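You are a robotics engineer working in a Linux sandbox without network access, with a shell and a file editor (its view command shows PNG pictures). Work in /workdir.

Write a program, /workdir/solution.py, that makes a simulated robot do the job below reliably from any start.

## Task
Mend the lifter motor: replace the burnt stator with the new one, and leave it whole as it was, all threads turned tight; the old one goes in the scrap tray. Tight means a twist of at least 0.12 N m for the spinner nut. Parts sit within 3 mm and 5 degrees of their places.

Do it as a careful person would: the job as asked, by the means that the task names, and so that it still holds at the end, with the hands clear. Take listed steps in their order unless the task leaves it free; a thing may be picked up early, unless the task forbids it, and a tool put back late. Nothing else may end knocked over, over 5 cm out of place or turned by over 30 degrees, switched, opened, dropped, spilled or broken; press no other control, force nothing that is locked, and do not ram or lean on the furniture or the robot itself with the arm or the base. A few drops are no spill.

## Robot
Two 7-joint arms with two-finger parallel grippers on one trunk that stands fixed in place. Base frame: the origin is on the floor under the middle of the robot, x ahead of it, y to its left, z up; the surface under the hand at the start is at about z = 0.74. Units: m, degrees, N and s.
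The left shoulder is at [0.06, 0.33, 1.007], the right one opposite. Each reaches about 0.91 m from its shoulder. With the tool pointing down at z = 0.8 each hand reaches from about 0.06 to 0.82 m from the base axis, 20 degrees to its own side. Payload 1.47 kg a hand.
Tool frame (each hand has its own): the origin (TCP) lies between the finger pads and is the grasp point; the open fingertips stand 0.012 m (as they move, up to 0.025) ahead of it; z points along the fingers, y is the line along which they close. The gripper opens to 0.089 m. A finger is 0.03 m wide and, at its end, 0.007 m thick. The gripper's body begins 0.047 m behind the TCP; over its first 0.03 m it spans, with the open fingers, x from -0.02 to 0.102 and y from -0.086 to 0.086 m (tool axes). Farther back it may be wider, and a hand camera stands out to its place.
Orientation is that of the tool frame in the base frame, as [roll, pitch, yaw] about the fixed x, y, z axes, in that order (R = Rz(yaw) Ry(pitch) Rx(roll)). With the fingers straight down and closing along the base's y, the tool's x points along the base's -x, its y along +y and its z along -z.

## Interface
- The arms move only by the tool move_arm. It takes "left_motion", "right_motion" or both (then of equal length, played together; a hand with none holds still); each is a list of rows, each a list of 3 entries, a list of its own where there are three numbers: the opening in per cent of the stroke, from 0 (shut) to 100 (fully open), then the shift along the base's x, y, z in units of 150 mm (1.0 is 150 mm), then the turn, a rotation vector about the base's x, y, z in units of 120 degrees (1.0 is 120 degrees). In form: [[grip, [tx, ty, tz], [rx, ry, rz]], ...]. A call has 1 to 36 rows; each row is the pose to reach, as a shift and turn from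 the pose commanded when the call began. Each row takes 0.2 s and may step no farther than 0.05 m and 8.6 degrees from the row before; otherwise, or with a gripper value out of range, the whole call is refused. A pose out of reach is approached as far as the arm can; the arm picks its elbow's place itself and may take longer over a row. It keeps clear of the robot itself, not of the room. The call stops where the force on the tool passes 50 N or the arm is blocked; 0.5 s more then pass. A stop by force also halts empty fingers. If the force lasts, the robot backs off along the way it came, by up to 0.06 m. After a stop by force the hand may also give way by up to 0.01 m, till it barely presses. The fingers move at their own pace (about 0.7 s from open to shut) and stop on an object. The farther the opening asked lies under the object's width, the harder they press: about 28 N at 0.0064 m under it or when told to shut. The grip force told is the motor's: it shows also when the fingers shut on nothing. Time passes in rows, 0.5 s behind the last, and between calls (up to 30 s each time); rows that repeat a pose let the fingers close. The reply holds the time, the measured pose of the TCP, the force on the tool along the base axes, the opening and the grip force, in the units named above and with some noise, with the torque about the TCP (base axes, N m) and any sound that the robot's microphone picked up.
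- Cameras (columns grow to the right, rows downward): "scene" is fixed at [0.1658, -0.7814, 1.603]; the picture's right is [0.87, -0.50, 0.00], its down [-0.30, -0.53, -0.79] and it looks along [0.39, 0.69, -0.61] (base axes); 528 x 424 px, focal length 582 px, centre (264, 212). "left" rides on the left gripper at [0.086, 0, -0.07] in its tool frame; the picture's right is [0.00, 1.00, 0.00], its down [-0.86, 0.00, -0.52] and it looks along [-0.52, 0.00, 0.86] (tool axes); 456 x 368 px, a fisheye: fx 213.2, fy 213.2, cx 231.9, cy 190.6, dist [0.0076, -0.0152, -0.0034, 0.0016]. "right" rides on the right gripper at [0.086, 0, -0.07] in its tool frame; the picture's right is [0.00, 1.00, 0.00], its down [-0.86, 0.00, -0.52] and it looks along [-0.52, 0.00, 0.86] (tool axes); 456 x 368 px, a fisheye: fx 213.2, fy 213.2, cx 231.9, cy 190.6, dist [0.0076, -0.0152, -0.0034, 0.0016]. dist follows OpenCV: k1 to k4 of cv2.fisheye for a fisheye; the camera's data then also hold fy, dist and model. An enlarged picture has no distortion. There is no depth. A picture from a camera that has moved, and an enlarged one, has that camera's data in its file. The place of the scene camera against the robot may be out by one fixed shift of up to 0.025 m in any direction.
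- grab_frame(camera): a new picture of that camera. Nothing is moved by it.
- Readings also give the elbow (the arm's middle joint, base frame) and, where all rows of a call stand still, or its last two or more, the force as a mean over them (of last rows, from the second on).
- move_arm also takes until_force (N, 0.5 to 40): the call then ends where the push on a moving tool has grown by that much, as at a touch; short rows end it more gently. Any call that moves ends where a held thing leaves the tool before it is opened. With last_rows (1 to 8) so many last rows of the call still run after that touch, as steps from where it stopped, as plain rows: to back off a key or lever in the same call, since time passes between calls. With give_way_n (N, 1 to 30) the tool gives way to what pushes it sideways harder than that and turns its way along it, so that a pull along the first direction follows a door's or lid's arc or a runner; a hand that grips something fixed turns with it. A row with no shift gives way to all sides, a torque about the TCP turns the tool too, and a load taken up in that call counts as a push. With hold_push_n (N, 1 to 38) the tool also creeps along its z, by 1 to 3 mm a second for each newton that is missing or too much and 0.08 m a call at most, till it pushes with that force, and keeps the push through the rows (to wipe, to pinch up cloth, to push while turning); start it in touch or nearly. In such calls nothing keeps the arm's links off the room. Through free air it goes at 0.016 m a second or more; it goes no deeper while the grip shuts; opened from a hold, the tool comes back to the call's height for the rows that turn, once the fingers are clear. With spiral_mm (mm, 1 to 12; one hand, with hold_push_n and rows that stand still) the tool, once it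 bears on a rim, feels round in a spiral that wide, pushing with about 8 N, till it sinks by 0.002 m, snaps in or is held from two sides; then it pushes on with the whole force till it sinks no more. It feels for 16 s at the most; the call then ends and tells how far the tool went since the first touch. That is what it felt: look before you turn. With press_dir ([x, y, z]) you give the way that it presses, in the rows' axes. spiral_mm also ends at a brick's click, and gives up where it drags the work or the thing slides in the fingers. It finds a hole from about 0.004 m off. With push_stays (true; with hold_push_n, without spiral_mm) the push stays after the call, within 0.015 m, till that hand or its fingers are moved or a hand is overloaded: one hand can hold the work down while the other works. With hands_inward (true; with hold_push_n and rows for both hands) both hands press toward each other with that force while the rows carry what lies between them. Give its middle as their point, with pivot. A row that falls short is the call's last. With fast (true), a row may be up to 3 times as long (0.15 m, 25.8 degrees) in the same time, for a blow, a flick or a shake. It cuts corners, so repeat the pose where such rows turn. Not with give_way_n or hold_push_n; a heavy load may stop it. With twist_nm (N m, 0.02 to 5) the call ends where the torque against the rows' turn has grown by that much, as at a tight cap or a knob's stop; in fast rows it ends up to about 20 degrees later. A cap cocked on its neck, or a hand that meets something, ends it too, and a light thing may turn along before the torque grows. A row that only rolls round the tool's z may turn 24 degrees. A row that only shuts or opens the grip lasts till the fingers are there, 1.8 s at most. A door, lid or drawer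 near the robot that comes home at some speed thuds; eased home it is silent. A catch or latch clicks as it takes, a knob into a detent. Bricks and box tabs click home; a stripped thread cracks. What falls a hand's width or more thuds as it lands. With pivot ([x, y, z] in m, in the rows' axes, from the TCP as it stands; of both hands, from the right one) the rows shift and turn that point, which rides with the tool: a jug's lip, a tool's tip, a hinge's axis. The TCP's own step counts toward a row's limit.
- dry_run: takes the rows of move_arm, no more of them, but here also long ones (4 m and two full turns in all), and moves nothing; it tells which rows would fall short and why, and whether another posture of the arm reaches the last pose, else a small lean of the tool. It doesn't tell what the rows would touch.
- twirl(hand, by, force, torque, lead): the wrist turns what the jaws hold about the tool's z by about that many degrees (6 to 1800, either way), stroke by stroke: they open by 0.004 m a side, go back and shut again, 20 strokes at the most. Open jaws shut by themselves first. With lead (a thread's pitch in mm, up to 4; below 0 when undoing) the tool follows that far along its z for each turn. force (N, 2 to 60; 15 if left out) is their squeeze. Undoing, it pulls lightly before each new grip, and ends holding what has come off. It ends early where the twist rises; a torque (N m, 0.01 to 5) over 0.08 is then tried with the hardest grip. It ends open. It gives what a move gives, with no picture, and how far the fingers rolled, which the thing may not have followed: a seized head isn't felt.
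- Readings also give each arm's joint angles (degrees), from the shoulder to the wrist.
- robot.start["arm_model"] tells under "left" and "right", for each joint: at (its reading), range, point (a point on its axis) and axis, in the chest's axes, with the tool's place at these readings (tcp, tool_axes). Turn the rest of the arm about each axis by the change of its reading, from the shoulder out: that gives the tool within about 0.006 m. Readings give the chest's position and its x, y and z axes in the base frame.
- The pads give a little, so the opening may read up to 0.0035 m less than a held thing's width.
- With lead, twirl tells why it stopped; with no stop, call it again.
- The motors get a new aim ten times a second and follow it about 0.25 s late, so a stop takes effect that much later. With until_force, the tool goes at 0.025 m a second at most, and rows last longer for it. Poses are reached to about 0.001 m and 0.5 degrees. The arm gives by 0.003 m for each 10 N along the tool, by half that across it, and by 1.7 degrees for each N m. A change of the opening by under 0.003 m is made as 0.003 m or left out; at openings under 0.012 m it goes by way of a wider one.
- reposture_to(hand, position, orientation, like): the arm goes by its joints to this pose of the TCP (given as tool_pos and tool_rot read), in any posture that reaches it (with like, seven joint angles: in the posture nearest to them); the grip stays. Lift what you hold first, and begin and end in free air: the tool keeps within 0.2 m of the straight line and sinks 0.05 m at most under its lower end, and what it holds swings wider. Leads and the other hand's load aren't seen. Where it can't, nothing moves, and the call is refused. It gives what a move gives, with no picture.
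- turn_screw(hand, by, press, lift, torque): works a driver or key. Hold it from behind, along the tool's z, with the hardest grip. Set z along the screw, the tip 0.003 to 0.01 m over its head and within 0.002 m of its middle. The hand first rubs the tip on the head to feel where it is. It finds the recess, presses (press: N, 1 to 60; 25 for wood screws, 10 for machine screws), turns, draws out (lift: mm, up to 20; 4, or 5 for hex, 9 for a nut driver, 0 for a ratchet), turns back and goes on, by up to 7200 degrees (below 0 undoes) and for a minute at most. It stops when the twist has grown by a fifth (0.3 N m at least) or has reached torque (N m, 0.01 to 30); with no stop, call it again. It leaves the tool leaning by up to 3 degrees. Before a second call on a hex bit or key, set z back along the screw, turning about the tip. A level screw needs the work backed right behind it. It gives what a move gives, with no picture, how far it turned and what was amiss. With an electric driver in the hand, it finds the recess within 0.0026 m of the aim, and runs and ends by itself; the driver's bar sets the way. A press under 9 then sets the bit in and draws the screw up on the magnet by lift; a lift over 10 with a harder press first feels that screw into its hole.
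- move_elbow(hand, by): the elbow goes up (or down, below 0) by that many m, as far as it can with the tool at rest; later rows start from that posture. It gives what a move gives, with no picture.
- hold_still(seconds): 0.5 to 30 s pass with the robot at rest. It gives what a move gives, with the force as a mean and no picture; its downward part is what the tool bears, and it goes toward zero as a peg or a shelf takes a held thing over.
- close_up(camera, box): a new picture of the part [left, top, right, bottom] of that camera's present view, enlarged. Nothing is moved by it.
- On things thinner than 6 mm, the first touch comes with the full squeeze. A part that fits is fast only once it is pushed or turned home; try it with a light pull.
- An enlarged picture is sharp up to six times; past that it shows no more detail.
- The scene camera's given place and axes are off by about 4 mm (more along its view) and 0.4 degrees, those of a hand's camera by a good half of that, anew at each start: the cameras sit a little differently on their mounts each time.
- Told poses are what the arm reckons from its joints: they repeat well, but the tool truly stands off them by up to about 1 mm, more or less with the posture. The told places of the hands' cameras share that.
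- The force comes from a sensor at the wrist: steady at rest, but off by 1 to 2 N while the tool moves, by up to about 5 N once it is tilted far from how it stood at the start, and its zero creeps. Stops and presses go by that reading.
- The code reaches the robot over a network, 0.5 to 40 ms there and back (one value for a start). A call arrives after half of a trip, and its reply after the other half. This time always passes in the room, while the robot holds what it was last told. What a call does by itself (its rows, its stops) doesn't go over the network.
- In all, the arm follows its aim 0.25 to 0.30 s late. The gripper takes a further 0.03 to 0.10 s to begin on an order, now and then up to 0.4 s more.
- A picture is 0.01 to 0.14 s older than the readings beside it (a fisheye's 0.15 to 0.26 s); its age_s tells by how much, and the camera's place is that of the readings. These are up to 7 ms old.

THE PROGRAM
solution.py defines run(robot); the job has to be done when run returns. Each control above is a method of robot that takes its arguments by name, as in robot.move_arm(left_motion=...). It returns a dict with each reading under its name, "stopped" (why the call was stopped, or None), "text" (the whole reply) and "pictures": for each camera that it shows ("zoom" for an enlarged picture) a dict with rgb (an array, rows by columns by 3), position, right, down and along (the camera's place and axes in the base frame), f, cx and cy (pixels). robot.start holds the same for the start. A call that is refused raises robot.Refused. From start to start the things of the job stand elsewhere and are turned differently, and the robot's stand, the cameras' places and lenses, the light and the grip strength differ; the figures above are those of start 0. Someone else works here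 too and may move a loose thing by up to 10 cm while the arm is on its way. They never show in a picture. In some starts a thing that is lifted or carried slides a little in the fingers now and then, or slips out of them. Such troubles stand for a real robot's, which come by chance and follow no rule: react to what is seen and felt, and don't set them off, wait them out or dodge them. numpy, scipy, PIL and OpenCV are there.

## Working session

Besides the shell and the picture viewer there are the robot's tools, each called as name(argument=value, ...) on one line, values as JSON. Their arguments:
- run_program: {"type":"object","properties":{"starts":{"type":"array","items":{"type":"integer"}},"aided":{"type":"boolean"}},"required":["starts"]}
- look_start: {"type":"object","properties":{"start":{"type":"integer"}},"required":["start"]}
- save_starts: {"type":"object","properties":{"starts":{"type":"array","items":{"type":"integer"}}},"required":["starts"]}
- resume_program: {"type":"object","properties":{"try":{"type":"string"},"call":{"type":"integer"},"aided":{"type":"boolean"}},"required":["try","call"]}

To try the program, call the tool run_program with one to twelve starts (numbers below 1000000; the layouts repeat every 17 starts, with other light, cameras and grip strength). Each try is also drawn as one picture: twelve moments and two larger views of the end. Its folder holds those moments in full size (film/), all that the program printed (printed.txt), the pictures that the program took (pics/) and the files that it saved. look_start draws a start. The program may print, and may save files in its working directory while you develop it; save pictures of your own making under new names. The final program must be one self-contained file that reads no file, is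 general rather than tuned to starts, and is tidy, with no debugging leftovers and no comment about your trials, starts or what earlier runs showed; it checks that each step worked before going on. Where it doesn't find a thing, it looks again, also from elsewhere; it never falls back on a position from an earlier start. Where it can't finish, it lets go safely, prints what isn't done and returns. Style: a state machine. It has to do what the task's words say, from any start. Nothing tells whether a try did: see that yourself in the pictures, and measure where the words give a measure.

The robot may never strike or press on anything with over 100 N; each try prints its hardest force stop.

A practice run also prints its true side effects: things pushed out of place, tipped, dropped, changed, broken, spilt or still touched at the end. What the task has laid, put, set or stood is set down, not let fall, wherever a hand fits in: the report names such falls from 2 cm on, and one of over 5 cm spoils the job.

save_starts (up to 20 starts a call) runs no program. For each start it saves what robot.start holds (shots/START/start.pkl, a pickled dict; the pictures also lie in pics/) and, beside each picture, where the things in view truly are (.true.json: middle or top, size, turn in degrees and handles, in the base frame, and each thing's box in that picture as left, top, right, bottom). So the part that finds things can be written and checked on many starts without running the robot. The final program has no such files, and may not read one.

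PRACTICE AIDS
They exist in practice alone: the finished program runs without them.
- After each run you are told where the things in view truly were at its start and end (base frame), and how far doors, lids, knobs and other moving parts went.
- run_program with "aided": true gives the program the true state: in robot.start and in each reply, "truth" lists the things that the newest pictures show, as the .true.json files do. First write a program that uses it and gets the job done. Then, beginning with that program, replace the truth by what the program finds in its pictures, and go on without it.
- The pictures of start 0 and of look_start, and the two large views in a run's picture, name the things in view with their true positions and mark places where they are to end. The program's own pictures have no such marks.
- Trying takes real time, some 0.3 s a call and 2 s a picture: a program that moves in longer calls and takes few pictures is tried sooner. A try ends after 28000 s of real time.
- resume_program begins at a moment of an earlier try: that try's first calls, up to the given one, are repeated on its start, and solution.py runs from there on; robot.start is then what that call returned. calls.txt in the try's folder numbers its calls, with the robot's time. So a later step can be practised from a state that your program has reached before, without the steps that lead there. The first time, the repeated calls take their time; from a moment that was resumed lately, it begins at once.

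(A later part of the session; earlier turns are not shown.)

```bash
cd /workdir && ls dev sol && wc -l sol/*.py && cat dev/build.py && cat dev/x2.py
```

```text
dev:
base.py
build.py
calib.py
collect.py
dbg.py
e1.py
e2.py
e3.py
e4.py
e5.py
e6.py
e7.py
e8.py
ed.py
fing.py
handov.py
lay.py
lg.sh
meas.py
mont.py
off.py
prof.py
scan.py
t2.py
t3.py
t4.py
t5.py
util.py
vw.py
x1.py
x2.py

sol:
a_geo.py
b_vis.py
c_parts.py
d_arm.py
e_bench.py
f_work.py
g_job.py
  103 sol/a_geo.py
  235 sol/b_vis.py
   77 sol/c_parts.py
  201 sol/d_arm.py
  181 sol/e_bench.py
  313 sol/f_work.py
  256 sol/g_job.py
 1366 total
# build.py [clean] | [RUN N] [exp.py]
import sys,glob,pickle,base64
s=''.join(open(f).read() for f in sorted(glob.glob('/workdir/sol/?_*.py')))
a=sys.argv[1:]
if a!=['clean']:
    s+=open('/workdir/dev/dbg.py').read()
    if a and not a[0].endswith('.py'):
        snap=pickle.load(open(glob.glob('/workdir/runs/%s*/dbg.pkl'%a[0])[0],'rb'))[0][int(a[1])]
        s+='_RESUME=%r\n'%base64.b64encode(pickle.dumps(snap))
    if a and a[-1].endswith('.py'): s+=open(a[-1]).read()
open('/workdir/solution.py','w').write(s); compile(s,'s','exec'); print(len(s.split('\n')),'lines')
def _EXPERIMENT(j):
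    _feel=Arm.feel
    def feel(self,goal,force,step=1.5*MM):
        if force==35:
            for k in range(14):
                r=self.play([self.aim+1.0*MM*UP]); self.aim=self.aim
                log('    pull',k,r['left_tool_pos'],r['left_mean force'],r['right_mean force'])
            return False
        return _feel(self,goal,force,step)
    Arm.feel=feel
    j.pull_off(BELL)
```

```bash
cd /workdir && cat sol/a_geo.py sol/b_vis.py sol/c_parts.py
```

```text
"""Mend the lifter motor: strip it, swap the burnt stator for the new one, build it up again.

The job is a state machine (class Job). Every thing is measured by fitting its outline to
enlarged pictures of the hands' cameras, just before it is touched and again once it is held.
Lengths are in metres (the parts' drawings in millimetres), angles in degrees.
"""
import itertools
from collections import Counter, namedtuple
from contextlib import suppress
from enum import Enum

import cv2
import numpy as np
from scipy.spatial.transform import Rotation

MM = 0.001
X, Y, UP = np.eye(3)


class Trouble(Exception):
    """A step did not work out; its state may be tried again."""


# ----------------------------------------------------------------------------- geometry

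def norm(vectors):
    return np.linalg.norm(vectors, axis=-1)


def unit(vectors):
    return vectors / (norm(vectors)[..., None] + 1e-12)


def wrap(angle, period=360.0):
    return (angle + period / 2) % period - period / 2


def toward(angle):
    """The level unit vector(s) with that azimuth."""
    angle = np.radians(angle)
    return np.stack([np.cos(angle), np.sin(angle), 0.0 * angle], axis=-1)


def azimuth(vector):
    return np.degrees(np.arctan2(vector[1], vector[0]))


def angle_between(a, b):
    return np.degrees(np.arctan2(norm(np.cross(a, b)), a @ b))


def turn(vector):
    """The rotation matrix of a rotation vector."""
    return Rotation.from_rotvec(vector, degrees=True).as_matrix()


def turn_of(matrix):
    return Rotation.from_matrix(matrix).as_rotvec(degrees=True)


def align(a, b):
    """The smallest rotation that takes direction a to direction b."""
    pivot = np.cross(a, b)
    return turn(angle_between(a, b) * (unit(pivot) if norm(pivot) > 1e-9 else X))


class Pose:
    """A frame. A part's has its origin amid its underside and z along its axis."""

    def __init__(self, pos, rot=np.eye(3)):
        self.pos = np.array(pos, float)
        self.rot = rot

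    def __call__(self, points):
        return self.pos + np.asarray(points) @ self.rot.T

    def __matmul__(self, other):
        return Pose(self(other.pos), self.rot @ other.rot)

    def __add__(self, shift):
        return Pose(self.pos + shift, self.rot)

    def inverse(self):
        return Pose(-self.rot.T @ self.pos, self.rot.T)

    def raised(self, height):
        return self + height * self.axis

    def upright(self):
        return Pose(self.pos, align(self.axis, UP) @ self.rot)

    @property
    def axis(self):
        return self.rot[:, 2]

    @property
    def tilt(self):
        return angle_between(self.axis, UP)

    @property
    def yaw(self):
        return azimuth(self.upright().rot[:, 0])


# ----------------------------------------------------------------------------- vision

# Weights of R, G and B whose sum falls when an edge is crossed outward. ANY takes any edge.
BLUE, RED = np.array([(-1, 0, 1), (1, -1.3, 0.3)], float)
LIGHT, STEEL, DARK = np.array([(0.33, 0.33, 0.33), (0, 0, 1), (-1, 0, 0)], float)
ANY = np.zeros(3)
NEAR, ALL, FAR = 1, 0, -1

Colour = namedtuple("Colour", "hue spread saturation brightness")
Edge = namedtuple("Edge", "points tangents outward tints sides")
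Fit = namedtuple("Fit", "pose support")


class View:
    """An enlarged picture with its pinhole camera and the pose of the hand that took it."""

    def __init__(self, picture, eye, tool, balance=1.0):
        self.eye, self.tool = eye, tool
        self.axes = np.array([picture["right"], picture["down"], picture["along"]], float)
        self.focal = picture["f"]
        self.centre = np.array([picture["cx"], picture["cy"]])
        rgb = (picture["rgb"] * np.asarray(balance)).astype(np.float32)
        gain = 200.0 / max(float(np.percentile(rgb.max(axis=2), 90)), 80.0)
        self.rgb = cv2.GaussianBlur(gain * rgb, (0, 0), 1.0)
        self.size = np.array(rgb.shape[1::-1])

    def project(self, points):
        local = (points - self.eye) @ self.axes.T
        return self.centre + self.focal * local[..., :2] / local[..., 2:]

    def hit(self, pixel, height):
        """Where the ray through a pixel meets a level plane."""
        ray = np.append((np.array(pixel) - self.centre) / self.focal, 1.0) @ self.axes
        return self.eye + ray * (height - self.eye[2]) / ray[2]

    def scale(self, point):
        """Pixels per metre at that point."""
        return self.focal / ((point - self.eye) @ self.axes[2])

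    def contains(self, pixels):
        return np.all((pixels > 1) & (pixels < self.size - 2), axis=-1)

    def balance(self, points):
        """Make grey what most of the points show; tells the gains."""
        pixels = self.project(points)
        grey = np.median(sample(self.rgb, pixels[None])[0, self.contains(pixels)], axis=0) + 1.0
        self.rgb *= grey.mean() / grey
        return grey.mean() / grey

    def shows(self, colour, points):
        """Whether the picture has that colour at each of a grid of points."""
        pixels = self.project(points)
        hue, saturation, value = cv2.split(cv2.cvtColor(sample(self.rgb, pixels), cv2.COLOR_RGB2HSV))
        return ((np.abs(wrap(hue - colour.hue)) <= colour.spread) & (saturation >= colour.saturation)
                & (value <= colour.brightness) & self.contains(pixels))

    def slopes(self, points, normals):
        """How fast each point's image runs along its normal as the point moves."""
        local = (points - self.eye) @ self.axes.T
        radial = -np.sum(normals * local[:, :2], axis=1) / local[:, 2]
        return self.focal / local[:, 2:] * np.column_stack([normals, radial]) @ self.axes


def sample(image, pixels):
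    pixels = pixels.astype(np.float32)
    return cv2.remap(image, pixels[..., 0], pixels[..., 1], cv2.INTER_LINEAR,
                     borderMode=cv2.BORDER_REPLICATE)


def edge(points, tangents, outward, tint, side=ALL):
    columns = np.broadcast_arrays(points * MM, tangents, outward, tint)
    return Edge(*columns, np.full(len(points), side))


def ring(radius, height, count=180):
    return radius * toward(np.arange(count) * 360.0 / count) + height * UP


def rim(radius, height, tint, side=ALL, count=40, centre=0.0):
    """A circular edge; side picks the half that is near to the camera or far from it."""
    outward = ring(1.0, 0.0, count)
    points = ring(radius, height, count) + centre
    return edge(points, np.cross(UP, outward), outward, tint, side)


def line(start, end, outward, tint, count=12):
    points = np.linspace(start, end, count)
    return edge(points, unit(points[-1] - points[0]), np.array(outward, float), tint)


class Outline:
    """What a thing shows in a picture: the silhouette of its convex hull, and edges on it."""

    NORMALS = ring(1.0, 0.0, 90)[:, :2]

    def __init__(self, edges=(), hull=(), tint=ANY):
        self.edges = Edge(*map(np.concatenate, zip(*edges))) if edges else None
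        self.hull = np.concatenate(hull) * MM if hull else None
        self.tint = tint

    def trace(self, pose, view):
        """Points of the outline in the room, with their image normals and their tints."""
        pieces = []
        if self.hull is not None:
            cloud = pose(self.hull)
            points = cloud[np.argmax(view.project(cloud) @ self.NORMALS.T, axis=0)]
            pieces.append((points, self.NORMALS, np.tile(self.tint, (len(points), 1))))
        if self.edges is not None:
            edges = self.edges
            seen = edges.sides * (edges.outward @ pose.inverse()(view.eye)) >= 0
            points = pose(edges.points[seen])
            tangents, outward = (
                view.project(points + 0.1 * MM * way[seen] @ pose.rot.T) - view.project(points)
                for way in (edges.tangents, edges.outward))
            normals = unit(tangents[:, ::-1] * [1, -1])
            normals *= np.sign(np.sum(normals * outward, axis=1))[:, None]
            pieces.append((points, normals, edges.tints[seen]))
        return [np.concatenate(column) for column in zip(*pieces)]


def contrast(gradients, tints):
    """Strength of the expected kind of edge, from outward colour gradients (n, k, 3)."""
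    tinted = -np.einsum("nkc,nc->nk", gradients, tints)
    return np.where(tints.any(axis=1)[:, None], tinted, 0.6 * norm(gradients))


def find_edges(view, pixels, normals, tints, span):
    """Offset along each normal to the best edge within span pixels, and whether there is one."""
    steps = np.arange(-span, span + 0.1, 0.5)
    colours = sample(view.rgb, pixels[:, None] + steps[:, None] * normals[:, None])
    strength = contrast(np.gradient(colours, 0.5, axis=1), tints)
    before, middle, after = strength[:, :-2], strength[:, 1:-1], strength[:, 2:]
    peaks = (middle >= before) & (middle > after) & (middle > 2.0)
    merit = peaks * np.sqrt(np.abs(middle)) * np.exp(-(steps[1:-1] / span) ** 2)
    best = np.arange(len(pixels)), np.argmax(merit, axis=1)
    bend = np.minimum(before[best] - 2 * middle[best] + after[best], -1e-6)
    offsets = steps[1:-1][best[1]] + 0.25 * np.clip((before[best] - after[best]) / bend, -1, 1)
    return offsets, peaks[best] & view.contains(pixels)


def slide(outline, view, guesses, radius):
    """Slide each guessed pose across the picture to where its outline matches; best first."""
    span = radius * view.scale(guesses[0].pos)
    pitch = max(span / 16, 1.5)
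    steps = np.arange(-span, span + 0.1, pitch)
    shifts = np.array(list(itertools.product(steps, steps)))
    soft = cv2.GaussianBlur(view.rgb, (0, 0), max(0.7 * pitch, 1.5))
    down, right = np.gradient(soft * max(0.7 * pitch, 1.5), axis=(0, 1))
    found = []
    for pose in guesses:
        points, normals, tints = (column[::2] for column in outline.trace(pose, view))
        pixels = view.project(points)[:, None] + shifts
        gradients = (sample(right, pixels) * normals[:, None, :1]
                     + sample(down, pixels) * normals[:, None, 1:])
        scores = np.mean(np.tanh(contrast(gradients, tints) / 12) * view.contains(pixels), axis=0)
        middle = points.mean(axis=0)
        moved = view.hit(view.project(middle) + shifts[np.argmax(scores)], middle[2])
        found.append((scores.max(), pose + (moved - middle)))
    return [pose for _, pose in sorted(found, key=lambda pair: -pair[0])]


def refine(outline, views, guess, spread, axes=None, spans=(10, 7, 5, 4, 3, 3)):
    """Fit a pose to the edges. spread: expected error along, then about, axes or the guess's."""
    frame = np.kron(np.eye(2), guess.rot if axes is None else axes)
    spread = np.concatenate([spread[:3], np.radians(spread[3:])]) + 1e-7
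    prior = frame @ np.diag(spread ** -2.0) @ frame.T
    pose, support = guess, 0.0
    for span in spans:
        rows, misses, matched = [], [], []
        for view in views:
            points, normals, tints = outline.trace(pose, view)
            offsets, found = find_edges(view, view.project(points), normals, tints, span)
            slopes = view.slopes(points, normals)
            rows.append(np.hstack([slopes, np.cross(points - pose.pos, slopes)])[found])
            misses.append(offsets[found])
            matched.append(found & (np.abs(offsets) < 1.5))
        rows, misses = np.concatenate(rows), np.concatenate(misses)
        support = float(np.mean(np.concatenate(matched)))
        drift = np.append(pose.pos - guess.pos, np.radians(turn_of(pose.rot @ guess.rot.T)))
        step = np.zeros(6)
        for _ in range(4):
            weights = 0.25 / (1 + ((misses - rows @ step) / (0.3 * span)) ** 2)
            step = np.linalg.solve(rows.T * weights @ rows + prior,
                                   rows.T * weights @ misses - prior @ drift)
        pose = Pose(pose.pos + step[:3], turn(np.degrees(step[3:])) @ pose.rot)
    return Fit(pose, support)


def match(outline, view, guesses, radius, spread, axes=None, tries=4):
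    """The best fit of an outline that lies within radius of one of the guessed poses."""
    starts = slide(outline, view, guesses, radius)[:tries]
    return max((refine(outline, [view], pose, spread, axes) for pose in starts),
               key=lambda fit: fit.support)


def patches(view, part, level):
    """Rough poses of the patches of a part's colour on a level plane, the likeliest first."""
    cell = 1.5 * MM
    columns, rows = np.meshgrid(np.arange(400), np.arange(400))
    corner = view.hit(view.centre, level) - 200 * cell * (X + Y)
    mask = view.shows(part.colour, corner + cell * np.dstack([columns, rows, 0 * rows]))

    def morph(image, operation, size):
        disc = cv2.getStructuringElement(cv2.MORPH_ELLIPSE, (int(size / cell) | 1,) * 2)
        return cv2.morphologyEx(image.astype(np.uint8), operation, disc)

    too_wide = morph(morph(mask, cv2.MORPH_OPEN, part.patch), cv2.MORPH_DILATE, 12 * MM)
    mask = morph(mask & (too_wide == 0), cv2.MORPH_CLOSE, 16 * MM)
    found = []
    for contour in cv2.findContours(mask, cv2.RETR_EXTERNAL, cv2.CHAIN_APPROX_SIMPLE)[0]:
        middle, size, angle = cv2.minAreaRect(contour)
        misfit = norm(np.log((np.sort(size) + 1) * cell / [part.width, part.length]))
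        yaw = angle if size[0] > size[1] else angle + 90.0
        found.append((misfit, Pose(corner + cell * np.append(middle, 0.0), turn(yaw * UP))))
    return [pose for misfit, pose in sorted(found, key=lambda pair: pair[0]) if misfit < 1.4]


def bearing(view, colour, centre, radii, period):
    """The azimuth in which a colour runs out from centre."""
    angles = np.arange(360.0)
    rays = centre + np.linspace(*radii, 30)[:, None, None] * toward(angles)
    cover = view.shows(colour, rays).reshape(-1, period).mean(axis=0)
    offsets = wrap(angles[:period] - angles[:period, None], period)
    peak = np.argmax(np.exp(-(offsets / 6.0) ** 2) @ cover)
    weights = cover * (np.abs(offsets[peak]) < period / 12 + 5)
    return angles[peak] + weights @ offsets[peak] / (weights.sum() + 1e-9)


def teeth(view, pose):
    """A stator's pose, turned by the least angle that puts a tooth on its x axis."""
    angles = np.arange(0.0, 360.0, 2.0)
    shades = sample(view.rgb, view.project(pose(0.0125 * toward(angles) + 0.013 * UP))[None])[0, :, 0]
    phase = np.angle(shades @ np.exp(12j * np.radians(angles)), deg=True) / 12
    return pose @ Pose((0, 0, 0), turn(phase * UP))

# ----------------------------------------------------------------------------- the things

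def rings(*profile):
    return [ring(radius, height) for radius, height in profile]


def rounded_box(length, width, corner, height):
    """Points round a rectangle with rounded corners."""
    outward = ring(1.0, 0.0, 72)
    return corner * outward + np.sign(outward) * [length - corner, width - corner, 0] + height * UP


def box_rim(length, width, height, tint):
    """The straight stretches of a level rectangle's edge, given its half sizes."""
    edges = []
    for out, along, reach, span in ((X, Y, length, width - 7), (Y, X, width, length - 7)):
        for sign in (-1, 1):
            middle = sign * reach * out + height * UP
            edges.append(line(middle - span * along, middle + span * along, sign * out, tint, 24))
    return edges


def finger_outline(gap):
    """The edges of both fingers that a hand's camera sees, in the tool's frame."""
    edges = []
    for sign in (-1, 1):
        corner, mirror = np.array([0, sign * gap / 2, fingertip(gap)]) / MM, np.array([1, sign, 1])
        for start, end, outward in (((16, 7.2, -5), (16, 7.2, -17), Y),
                                    ((15.4, 3, -1.35), (15.4, 6, -1.35), X),
                                    ((9, 0, -1.4), (-9, 0, -1.4), -Y),
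                                    ((-14.2, 0, -6), (-14.2, 0, -14), -Y)):
            edges.append(line(corner + mirror * start, corner + mirror * end, mirror * outward, -LIGHT))
    return Outline(edges)


NUT_OUTLINE = Outline([rim(10.05, 11.65, ANY, NEAR, count=60)],
                      rings((9.95, 0.3), (9.95, 11.85), (9.4, 14), (8.67, 17), (6.96, 20),
                            (4.6, 22.5), (1.5, 24.5)))
WASHER_OUTLINE = Outline([rim(4.4, 6, ANY, count=30), rim(10.6, 6, LIGHT, NEAR)],
                         rings((10.9, 0.1), (10.9, 5.6)), RED)
HUB_OUTLINE = Outline([rim(3.3, 10, -LIGHT, count=30), rim(8.92, 9.6, ANY, count=60),
                       rim(8.9, 0, -BLUE, NEAR)])
BELL_OUTLINE = Outline(
    [rim(3.71, 17.8, -BLUE, count=16, centre=14.05 * toward(60.0 * k + 30)) for k in range(6)]
    + [rim(9.04, 21.3, -BLUE, FAR), rim(2, 46, ANY, count=16), rim(3, 44.7, ANY, FAR, count=24)],
    rings((21.06, 0), (21.06, 16.1), (19.5, 17.8)), BLUE)
POST_OUTLINE = Outline([rim(6.06, 14.5, LIGHT, NEAR), rim(4.83, 17, LIGHT, FAR),
                        rim(3.55, 17, ANY, NEAR), rim(21.07, -0.6, ANY, FAR, count=80)])
STATOR_HULL = rings((17.5, 1.8), (17.45, 12.2))
NEW_OUTLINE = Outline([rim(6.3, 14, ANY), rim(9, 13.4, STEEL, count=60),
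                       rim(16, 12.3, -STEEL, count=80), rim(17.35, 12.2, ANY, NEAR, count=60)],
                      STATOR_HULL, ANY)
BURNT_OUTLINE = Outline([rim(6.3, 14, ANY), rim(9, 13.4, LIGHT), rim(16, 12.3, DARK)], STATOR_HULL, DARK)
TRAY_OUTLINE = Outline(box_rim(42, 32, 23.5, -LIGHT) + box_rim(44.9, 34.9, 23.5, RED),
                       [rounded_box(44.9, 34.9, 7, 23.5), rounded_box(43, 33, 7, 1)], RED)
BOARD_OUTLINE = Outline(box_rim(128, 208, -24, BLUE))

# patch: no patch of the part's colour is so wide. period: of its looks about its axis, 0 if round.
# seat: its underside over the stator's. depth: the fingertips over its underside in a grip.
Part = namedtuple("Part", "name outline colour patch length width height period seat depth")
NUT = Part("spinner nut", NUT_OUTLINE, Colour(41, 9, 0.54, 999), 0.04,
           0.0198, 0.0198, 0.025, 0, 0.041, 0.003)
WASHER = Part("washer", WASHER_OUTLINE, Colour(3, 10, 0.22, 999), 0.035,
              0.022, 0.022, 0.006, 0, 0.035, 0.001)
PROPELLER = Part("propeller", HUB_OUTLINE, Colour(21, 7, 0.33, 999), 0.035,
                 0.2, 0.018, 0.010, 180, 0.025, 0.002)
BELL = Part("bell", BELL_OUTLINE, Colour(212, 18, 0.25, 999), 0.06,
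            0.042, 0.042, 0.046, 60, 0.003, 0.005)
BURNT = Part("burnt stator", BURNT_OUTLINE, Colour(0, 180, 0.0, 70), 0.05,
             0.0346, 0.0346, 0.014, 30, 0.0, 0.003)
NEW = Part("new stator", NEW_OUTLINE, Colour(16, 13, 0.38, 999), 0.014,
           0.0346, 0.0346, 0.014, 30, 0.0, 0.003)
TRAY = Part("scrap tray", TRAY_OUTLINE, Colour(3, 10, 0.35, 999), 0.11,
            0.09, 0.07, 0.024, 180, None, None)
OLD_BUILD = [BURNT, BELL, PROPELLER, WASHER, NUT]
NEW_BUILD = [NEW, BELL, PROPELLER, WASHER, NUT]
```

```bash
cd /workdir && cat sol/d_arm.py sol/e_bench.py
```

```text
# ----------------------------------------------------------------------------- the robot

STROKE = 0.0889
SETTLING_ROWS = 3
FINGER_HALF_WIDTH = 0.015


def fingertip(gap):
    """How far the fingertips stand ahead of the TCP; they swing on 55 mm links."""
    return np.sqrt(0.055 ** 2 - (gap / 2 - 0.009) ** 2) - 0.030


def hand_skin(gap):
    """Points on the fingers, knuckles, body and camera of a gripper, in the tool's frame."""
    tip, inner = fingertip(gap), gap / 2
    boxes = [((-0.015, inner, tip - 0.02), (0.015, inner + 0.0075, tip), 0.006),
             ((-0.015, inner, -0.035), (0.015, inner + 0.015, tip - 0.02), 0.01),
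             ((-0.02, 0, -0.077), (0.02, 0.05 + 0.4 * gap, -0.035), 0.014),
             ((-0.072, 0, -0.15), (0.04, 0.06, -0.095), 0.02),
             ((0.02, 0, -0.12), (0.11, 0.022, -0.047), 0.02)]
    half = np.array([point for low, high, pitch in boxes for point in itertools.product(
        *(np.linspace(a, b, int(np.ceil((b - a) / pitch)) + 1) for a, b in zip(low, high)))])
    return np.concatenate([half, half * [1, -1, 1]])


def tool_rot(heading, lean=0.0):
    """Fingers down and the camera's side toward heading; lean tips the fingers that way."""
    return turn(heading * UP) @ turn(-lean * Y) @ np.diag([1.0, -1.0, -1.0])


def heading_of(rot):
    return azimuth(rot[:, 1]) + 90.0


class Rig:
    """The robot's controls, and its latest readings."""

    def __init__(self, robot):
        self.robot = robot
        self.readings = robot.start
        self.heard = ""

    def call(self, control, **arguments):
        try:
            reply = getattr(self.robot, control)(**arguments)
        except self.robot.Refused as refusal:
            raise Trouble(f"{control} was refused: {refusal}") from refusal
        self.heard += str(reply.get("heard", ""))
        if "left_tool_pos" in reply:
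            self.readings = reply
        return reply


class Arm:
    """One arm with its gripper and its camera."""

    def __init__(self, rig, side):
        self.rig, self.side = rig, side
        start = rig.robot.start
        chest = Pose(start["chest position"], np.array(start["chest axes"]).T)
        model = start["arm_model"][side]
        self.shoulder = chest(model["point"][0])
        self.roll_sense = -np.sign(np.dot(model["axis"][6], model["tool_axes"][2]))
        self.home = Pose(self.shoulder * [1, 1.09, 0] + [0.42, 0, 1.0], tool_rot(0, 15))
        self.aim = self.pose
        self.opening = self.gap
        self.lens = start["pictures"][side]
        lens_axes = np.array([self.lens[name] for name in ("right", "down", "along")]).T
        self.mount = self.pose.inverse() @ Pose(self.lens["position"], lens_axes)
        self.told_mounts = [self.mount.pos]
        self.balance = np.ones(3)

    def read(self, name):
        return self.rig.readings[f"{self.side}_{name}"]

    @property
    def pose(self):
        rot = Rotation.from_euler("xyz", self.read("tool_rot"), degrees=True).as_matrix()
        return Pose(self.read("tool_pos"), rot)

    @property
    def gap(self):
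        return self.read("finger_gap")

    @property
    def load(self):
        """The weight that hangs on the tool."""
        return -self.rig.readings.get(f"{self.side}_mean force", self.read("wrist_force"))[2]

    def holds(self, width):
        return self.opening == 0 and -3.5 * MM < self.gap - width < 2.5 * MM

    def outward(self, point):
        return azimuth(point - self.shoulder)

    def roll(self, pose):
        """Heading from the outward direction, which is about the last joint's angle."""
        return wrap(heading_of(pose.rot) - self.outward(pose.pos))

    def slack(self, pose):
        """How much farther the arm could stretch at that pose."""
        wrist = pose.raised(-0.247).pos - self.shoulder
        across = norm(np.cross(wrist, pose.axis)) - 0.076
        return 0.649 - np.hypot(wrist @ pose.axis, across)

    def path(self, goal, step):
        """Poses on the straight way to goal, rolling the way that the last joint allows."""
        start, joint = self.aim, self.roll_sense * self.read("joint angles")[6]
        first = self.outward(start.pos) + joint + wrap(self.roll(start) - joint)
        swing = self.outward(goal.pos) + self.roll(goal) - first
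        if abs(wrap(swing)) < 2.0:
            swing = wrap(swing)
        bend = turn_of(turn(-swing * UP) @ goal.rot @ start.rot.T)
        shift = goal.pos - start.pos
        count = int(np.ceil(max(norm(shift) / step, (abs(swing) + norm(bend)) / 8.0, 1.0)))
        poses = [Pose(start.pos + part * shift, turn(part * swing * UP) @ turn(part * bend) @ start.rot)
                 for part in np.arange(1, count + 1) / count]
        calls = int(np.ceil(max(count / 32, (abs(swing) + norm(bend)) / 160)))
        return np.array_split(np.array(poses, object), calls)

    def play(self, poses, **options):
        """One call of move_arm; keeps track of the commanded pose, which rows start from."""
        start = self.aim
        rows = [[100.0 * min(self.opening / STROKE, 1.0), ((pose.pos - start.pos) / 0.15).tolist(),
                 (turn_of(pose.rot @ start.rot.T) / 120.0).tolist()] for pose in poses]
        rows += rows[-1:] * SETTLING_ROWS
        reply = self.rig.call("move_arm", **{f"{self.side}_motion": rows}, **options)
        goal, reached = poses[-1], self.pose
        error = reached.pos - goal.pos
        if reply["stopped"]:
            way = unit(goal.pos - start.pos)
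            goal = goal + (error @ way) * way
            error = reached.pos - goal.pos
        if norm(error) > 2.5 * MM or norm(turn_of(reached.rot @ goal.rot.T)) > 1.5:
            self.aim = reached
        else:
            self.aim = goal if options else goal + 0.3 * error
        return reply

    def move(self, goal, step=0.04):
        """Move through free air."""
        if norm(goal.pos - self.aim.pos) < 0.3 * MM and norm(turn_of(goal.rot @ self.aim.rot.T)) < 0.3:
            return
        for _ in range(2):
            for poses in self.path(goal, step):
                stopped = self.play(poses)["stopped"]
                if stopped:
                    raise Trouble(f"the {self.side} arm {stopped}")
                if norm(self.pose.pos - poses[-1].pos) > 4 * MM:
                    break
            else:
                return
        raise Trouble(f"the {self.side} arm fell short of its goal")

    def feel(self, goal, force, step=1.5 * MM):
        """Creep to goal; tells whether something stopped the hand on the way."""
        return any(self.play(poses, until_force=force)["stopped"] for poses in self.path(goal, step))

    def press(self, force):
        """Push along the fingers for a moment, and ease off again."""
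        for push in (force, 1):
            self.play([self.aim] * 5, hold_push_n=push)
            self.aim = self.pose

    def grip(self, opening):
        self.opening = opening
        self.play([self.aim])

    def twirl(self, **arguments):
        reply = self.rig.call("twirl", hand=self.side, **arguments)
        self.aim = self.pose
        self.opening = 0.0 if self.read("grasp_force") > 5 else self.gap
        return reply

    def calibrate(self):
        """Correct the camera's place on the hand by what it sees of the fingers."""
        view = self.look(self.pose(fingertip(self.gap) * UP), 0.12)
        outline, spread = finger_outline(self.gap), np.array([3 * MM] * 3 + [0] * 3)
        guesses = [view.tool + shift * unit(view.tool.pos - view.eye) for shift in (-3 * MM, 0, 3 * MM)]
        fit = match(outline, view, guesses, 6 * MM, spread)
        if fit.support < 0.5:
            raise Trouble(f"the {self.side} camera does not see its fingers")
        self.mount += -view.tool.inverse()(fit.pose.pos)

    def look(self, point, field):
        """An enlarged picture about a point, showing a square of that width there."""
        ray = (self.pose @ self.mount).inverse()(point)
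        off_axis = np.radians(angle_between(ray, UP))
        pixel = [self.lens["cx"], self.lens["cy"]] + self.lens["f"] * off_axis * unit(ray[:2])
        size = np.array(self.lens["rgb"].shape[1::-1])
        half = int(np.clip(self.lens["f"] * np.arctan(field / 2 / norm(ray)), 36, size.min() / 2))
        middle = np.clip(np.round(pixel), half, size - half)
        box = [int(value) for value in np.append(middle - half, middle + half)]
        picture = self.rig.call("close_up", camera=self.side, box=box)["pictures"]["zoom"]
        # The camera's told place is steadier than the tool's, so the tool is placed from it.
        told = self.pose
        self.told_mounts.append(told.inverse()(picture["position"]))
        tool = Pose(picture["position"] - told.rot @ np.mean(self.told_mounts, axis=0), told.rot)
        return View(picture, tool(self.mount.pos), tool, self.balance)


# ----------------------------------------------------------------------------- planning

# An obstacle: all that lies under a rectangle, widened by radius. top is the rectangle's frame.
Block = namedtuple("Block", "top half_x half_y radius")
# grip: the tool in the part's frame. turn: what is added to the target's yaw.
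Plan = namedtuple("Plan", "cost arm grip turn")

BOARD_TOP, POST_TOP = -0.024, 0.017  # over the stator's seat
BOARD_HALF, BOARD_THICKNESS = np.array([0.13, 0.21]), 0.014
TRAY_FLOOR = 0.004
FINGER_PLAY = 0.010
HEADINGS = np.arange(0.0, 360.0, 15.0)
# Styles of grip: the fingers' lean, and how far the part sits off their middle.
CENTRED = [(0, 0.0)]
STEEP = CENTRED + [(15, 0.0), (0, -0.009), (0, 0.009)]
ANY_STYLE = STEEP + [(30, 0.0), (45, 0.0)]
BY_THE_BLADE = [(0, -0.04), (0, 0.04)]


def block(frame, middle, half_x=0.0, half_y=0.0, radius=0.0):
    return Block(frame @ Pose(middle), half_x, half_y, radius)


def shape(part, pose):
    """The blocks that a part fills."""
    if part is TRAY:
        return ([block(pose, (x, 0, part.height), 0, 0.033, 0.002) for x in (-0.0435, 0.0435)]
                + [block(pose, (0, y, part.height), 0.043, 0, 0.002) for y in (-0.0335, 0.0335)])
    if part is PROPELLER:
        return [block(pose, (0, 0, part.height), 0.09, 0, 0.011)]
    discs = [(part.width / 2, 0.0), (part.width / 2, part.height)]
    if part is BELL:
        discs[1:] = (part.width / 2, 0.019), (0.005, part.height)
    rise = np.sin(np.radians(pose.tilt)) * UP
    return [Block(pose.raised(height).upright() + radius * rise, 0, 0, radius)
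            if pose.tilt < 90 else Block(Pose(pose.raised(height).pos + radius * rise), 0, 0, radius)
            for radius, height in discs]


def gaps(points, obstacle):
    """How far points are beside a block, and how far above it."""
    local = obstacle.top.inverse()(points)
    beside = np.maximum(np.abs(local[..., :2]) - [obstacle.half_x, obstacle.half_y], 0.0)
    return norm(beside) - obstacle.radius, local[..., 2]


def clearance(points, blocks):
    """The least distance from the blocks; heights are known well, so they count tenfold."""
    return min(np.maximum(beside, 10 * above).min()
               for beside, above in (gaps(points, obstacle) for obstacle in blocks))


def grip_on(part, heading, lean, offset=0.0):
    """The tool in the frame of a part that it holds by the sides, as low down as it may."""
    anchor = np.array([offset - 0.012 * lean / 45, 0.0, fingertip(part.width)])
    height = part.depth + (FINGER_HALF_WIDTH + anchor[0]) * np.sin(np.radians(lean))
    rot = tool_rot(heading, lean)
    return Pose(height * UP - rot @ anchor, rot)


class Bench:
    """What is known of the things on the table, and where a hand has room among them."""

    def __init__(self):
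        self.motor = None  # the stator's seat; its y runs along the boom
        self.mounted = list(OLD_BUILD)
        self.loose = {}
        self.slackness = 0.0  # of the nut: how far it stands over its seat
        self.yaws = dict.fromkeys(OLD_BUILD + [NEW], 0.0)

    def board(self):
        """The middle of the board's top; its x points away from the robot."""
        return Pose(self.motor.pos + BOARD_TOP * UP, turn(wrap(self.motor.yaw, 180) * UP))

    def seat(self, part):
        height = part.seat + (self.slackness if part is NUT else 0.0)
        return self.motor @ Pose(height * UP, turn(self.yaws[part] * UP))

    def pose(self, part):
        return self.seat(part) if part in self.mounted else self.loose[part]

    def forget(self, part):
        self.loose.pop(part, None)
        self.mounted = [other for other in self.mounted if other is not part]

    def things(self, but=None):
        """Blocks for all that stands on the board or beside it."""
        motor = self.motor
        blocks = [block(motor, (0, 0, 0), radius=0.022), block(motor, (0, 0, POST_TOP), radius=0.006),
                  block(motor, (0, 0, -0.008), 0.021, 0.021),
                  block(motor, (0, 0.06, -0.006), 0, 0.06, 0.009),
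                  block(motor, (0, 0.13, 0.002), 0.022, 0.022)]
        blocks += [block(motor, (x, y, -0.008), radius=0.007)
                   for x, y in ((-0.085, 0.0), (-0.082, 0.062), (0.088, 0.087))]
        for part in self.mounted + list(self.loose):
            if part is not but:
                blocks += shape(part, self.pose(part))
        return blocks

    def surroundings(self):
        """Blocks for the table, the board and the leaflet that leans behind it."""
        board, give = self.board(), 0.003
        leaflet = board @ Pose((BOARD_HALF[0], 0, -BOARD_THICKNESS), turn(-63.4 * Y))
        return [block(board, (0, 0, -BOARD_THICKNESS - give), 2.0, 2.0),
                block(board, (0, 0, -give), *BOARD_HALF), Block(leaflet, 1.0, 0.3, 0.0)]

    def top(self):
        """The height of the motor as it is now built."""
        return max([self.motor.pos[2] + POST_TOP]
                   + [self.seat(part).pos[2] + part.height for part in self.mounted])

    def above(self, pose):
        """A tool pose, raised to where the fingers and their load pass over everything."""
        level = max(obstacle.top.pos[2] for obstacle in self.things()) + 0.043
        return pose + max(level - pose.pos[2], 0.0) * UP

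    def cost(self, arm, tool, skin, blocks):
        """How awkward a tool pose is; infinite if it is out of reach or without room."""
        slack = min(arm.slack(tool), arm.slack(self.above(tool)))
        roll, lean = abs(arm.roll(tool)), angle_between(tool.axis, -UP)
        if slack < 0.008 or roll > 125 or lean > 66:
            return np.inf
        room = clearance(tool(skin), blocks)
        if room < 0.003:
            return np.inf
        return (0.05 * roll + 0.3 * lean + 100 * abs(tool.rot[2, 1])
                + 300 * max(0.035 - slack, 0.0) + 3000 * max(0.015 - room, 0.0))

    def room(self, part, tool):
        """The clearance of a hand that is open for a part."""
        blocks = self.things(but=part) + self.surroundings()
        return clearance(tool(hand_skin(part.width + FINGER_PLAY)), blocks)

    def plan(self, part, arms, styles, target=None, period=15):
        """The best way to grip a part, and to bring it to target but for turns by period."""
        skin = hand_skin(part.width + FINGER_PLAY)
        blocks = self.things(but=part) + self.surroundings()
        headings = HEADINGS[::12] if part is PROPELLER else HEADINGS
        turns = wrap(headings - headings[:, None])
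        plans = []
        for arm, (lean, offset) in itertools.product(arms, styles):
            grips = [grip_on(part, heading, lean, offset) for heading in headings]
            first, last = ([self.cost(arm, pose @ grip, skin, blocks) for grip in grips]
                           for pose in (self.pose(part), target or self.pose(part)))
            costs = np.add.outer(first, last) + 0.02 * np.abs(turns) + np.where(turns % period, np.inf, 0)
            best = np.unravel_index(np.argmin(costs), costs.shape)
            plans.append(Plan(costs[best] + 2000 * abs(offset), arm, grips[best[0]], turns[best]))
        best = min(plans, key=lambda plan: plan.cost)
        return best if np.isfinite(best.cost) else None

    def spots(self, part, fitter):
        """Free places for a part on the board, the best first; fitter is to reach them easily."""
        blocks = self.things(but=part)
        grid = np.array(list(itertools.product(np.arange(-0.12, 0.121, 0.01),
                                               np.arange(-0.2, 0.201, 0.01), [BOARD_TOP])))
        strain = np.maximum(norm((self.motor(grid) - fitter.shoulder)[:, :2]) - 0.68, 0.0)
        reach = np.linspace(-0.5, 0.5, 13) * (part.length - part.width)
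        ranked = []
        for yaw in (0.0, 90.0) if part is PROPELLER else (0.0,):
            points = grid[:, None] + reach[:, None] * toward(yaw)
            room = np.min([gaps(self.motor(points), obstacle)[0] for obstacle in blocks]
                          + [np.min(BOARD_HALF - np.abs(points[..., :2]), axis=-1) + 0.01], axis=0)
            room -= part.width / 2
            ease = np.minimum(np.minimum(room[:, 6], 0.032), room.min(axis=1) + 0.017)
            merit = ease - 0.04 * norm(grid[:, :2]) - strain
            ranked += [(merit[k], self.motor @ Pose(grid[k], turn(yaw * UP)))
                       for k in np.flatnonzero(room.min(axis=1) > 0.006)]
        return [spot for _, spot in sorted(ranked, key=lambda pair: -pair[0])]

    def best_turn(self, arm, part, in_hand, target):
        """The cost and pose of the easiest way to lay a held part on target."""
        skin = hand_skin(part.width + FINGER_PLAY)
        blocks = self.things(but=part) + self.surroundings()
        options = []
        for heading in HEADINGS[::12] if part is PROPELLER else HEADINGS:
            pose = target @ Pose((0, 0, 0), turn(heading * UP))
            tool = pose @ in_hand.inverse()
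            swing = abs(arm.roll(tool) - arm.roll(arm.aim))
            options.append((self.cost(arm, tool, skin, blocks) + 0.06 * swing, pose))
        return min(options, key=lambda option: option[0])
```

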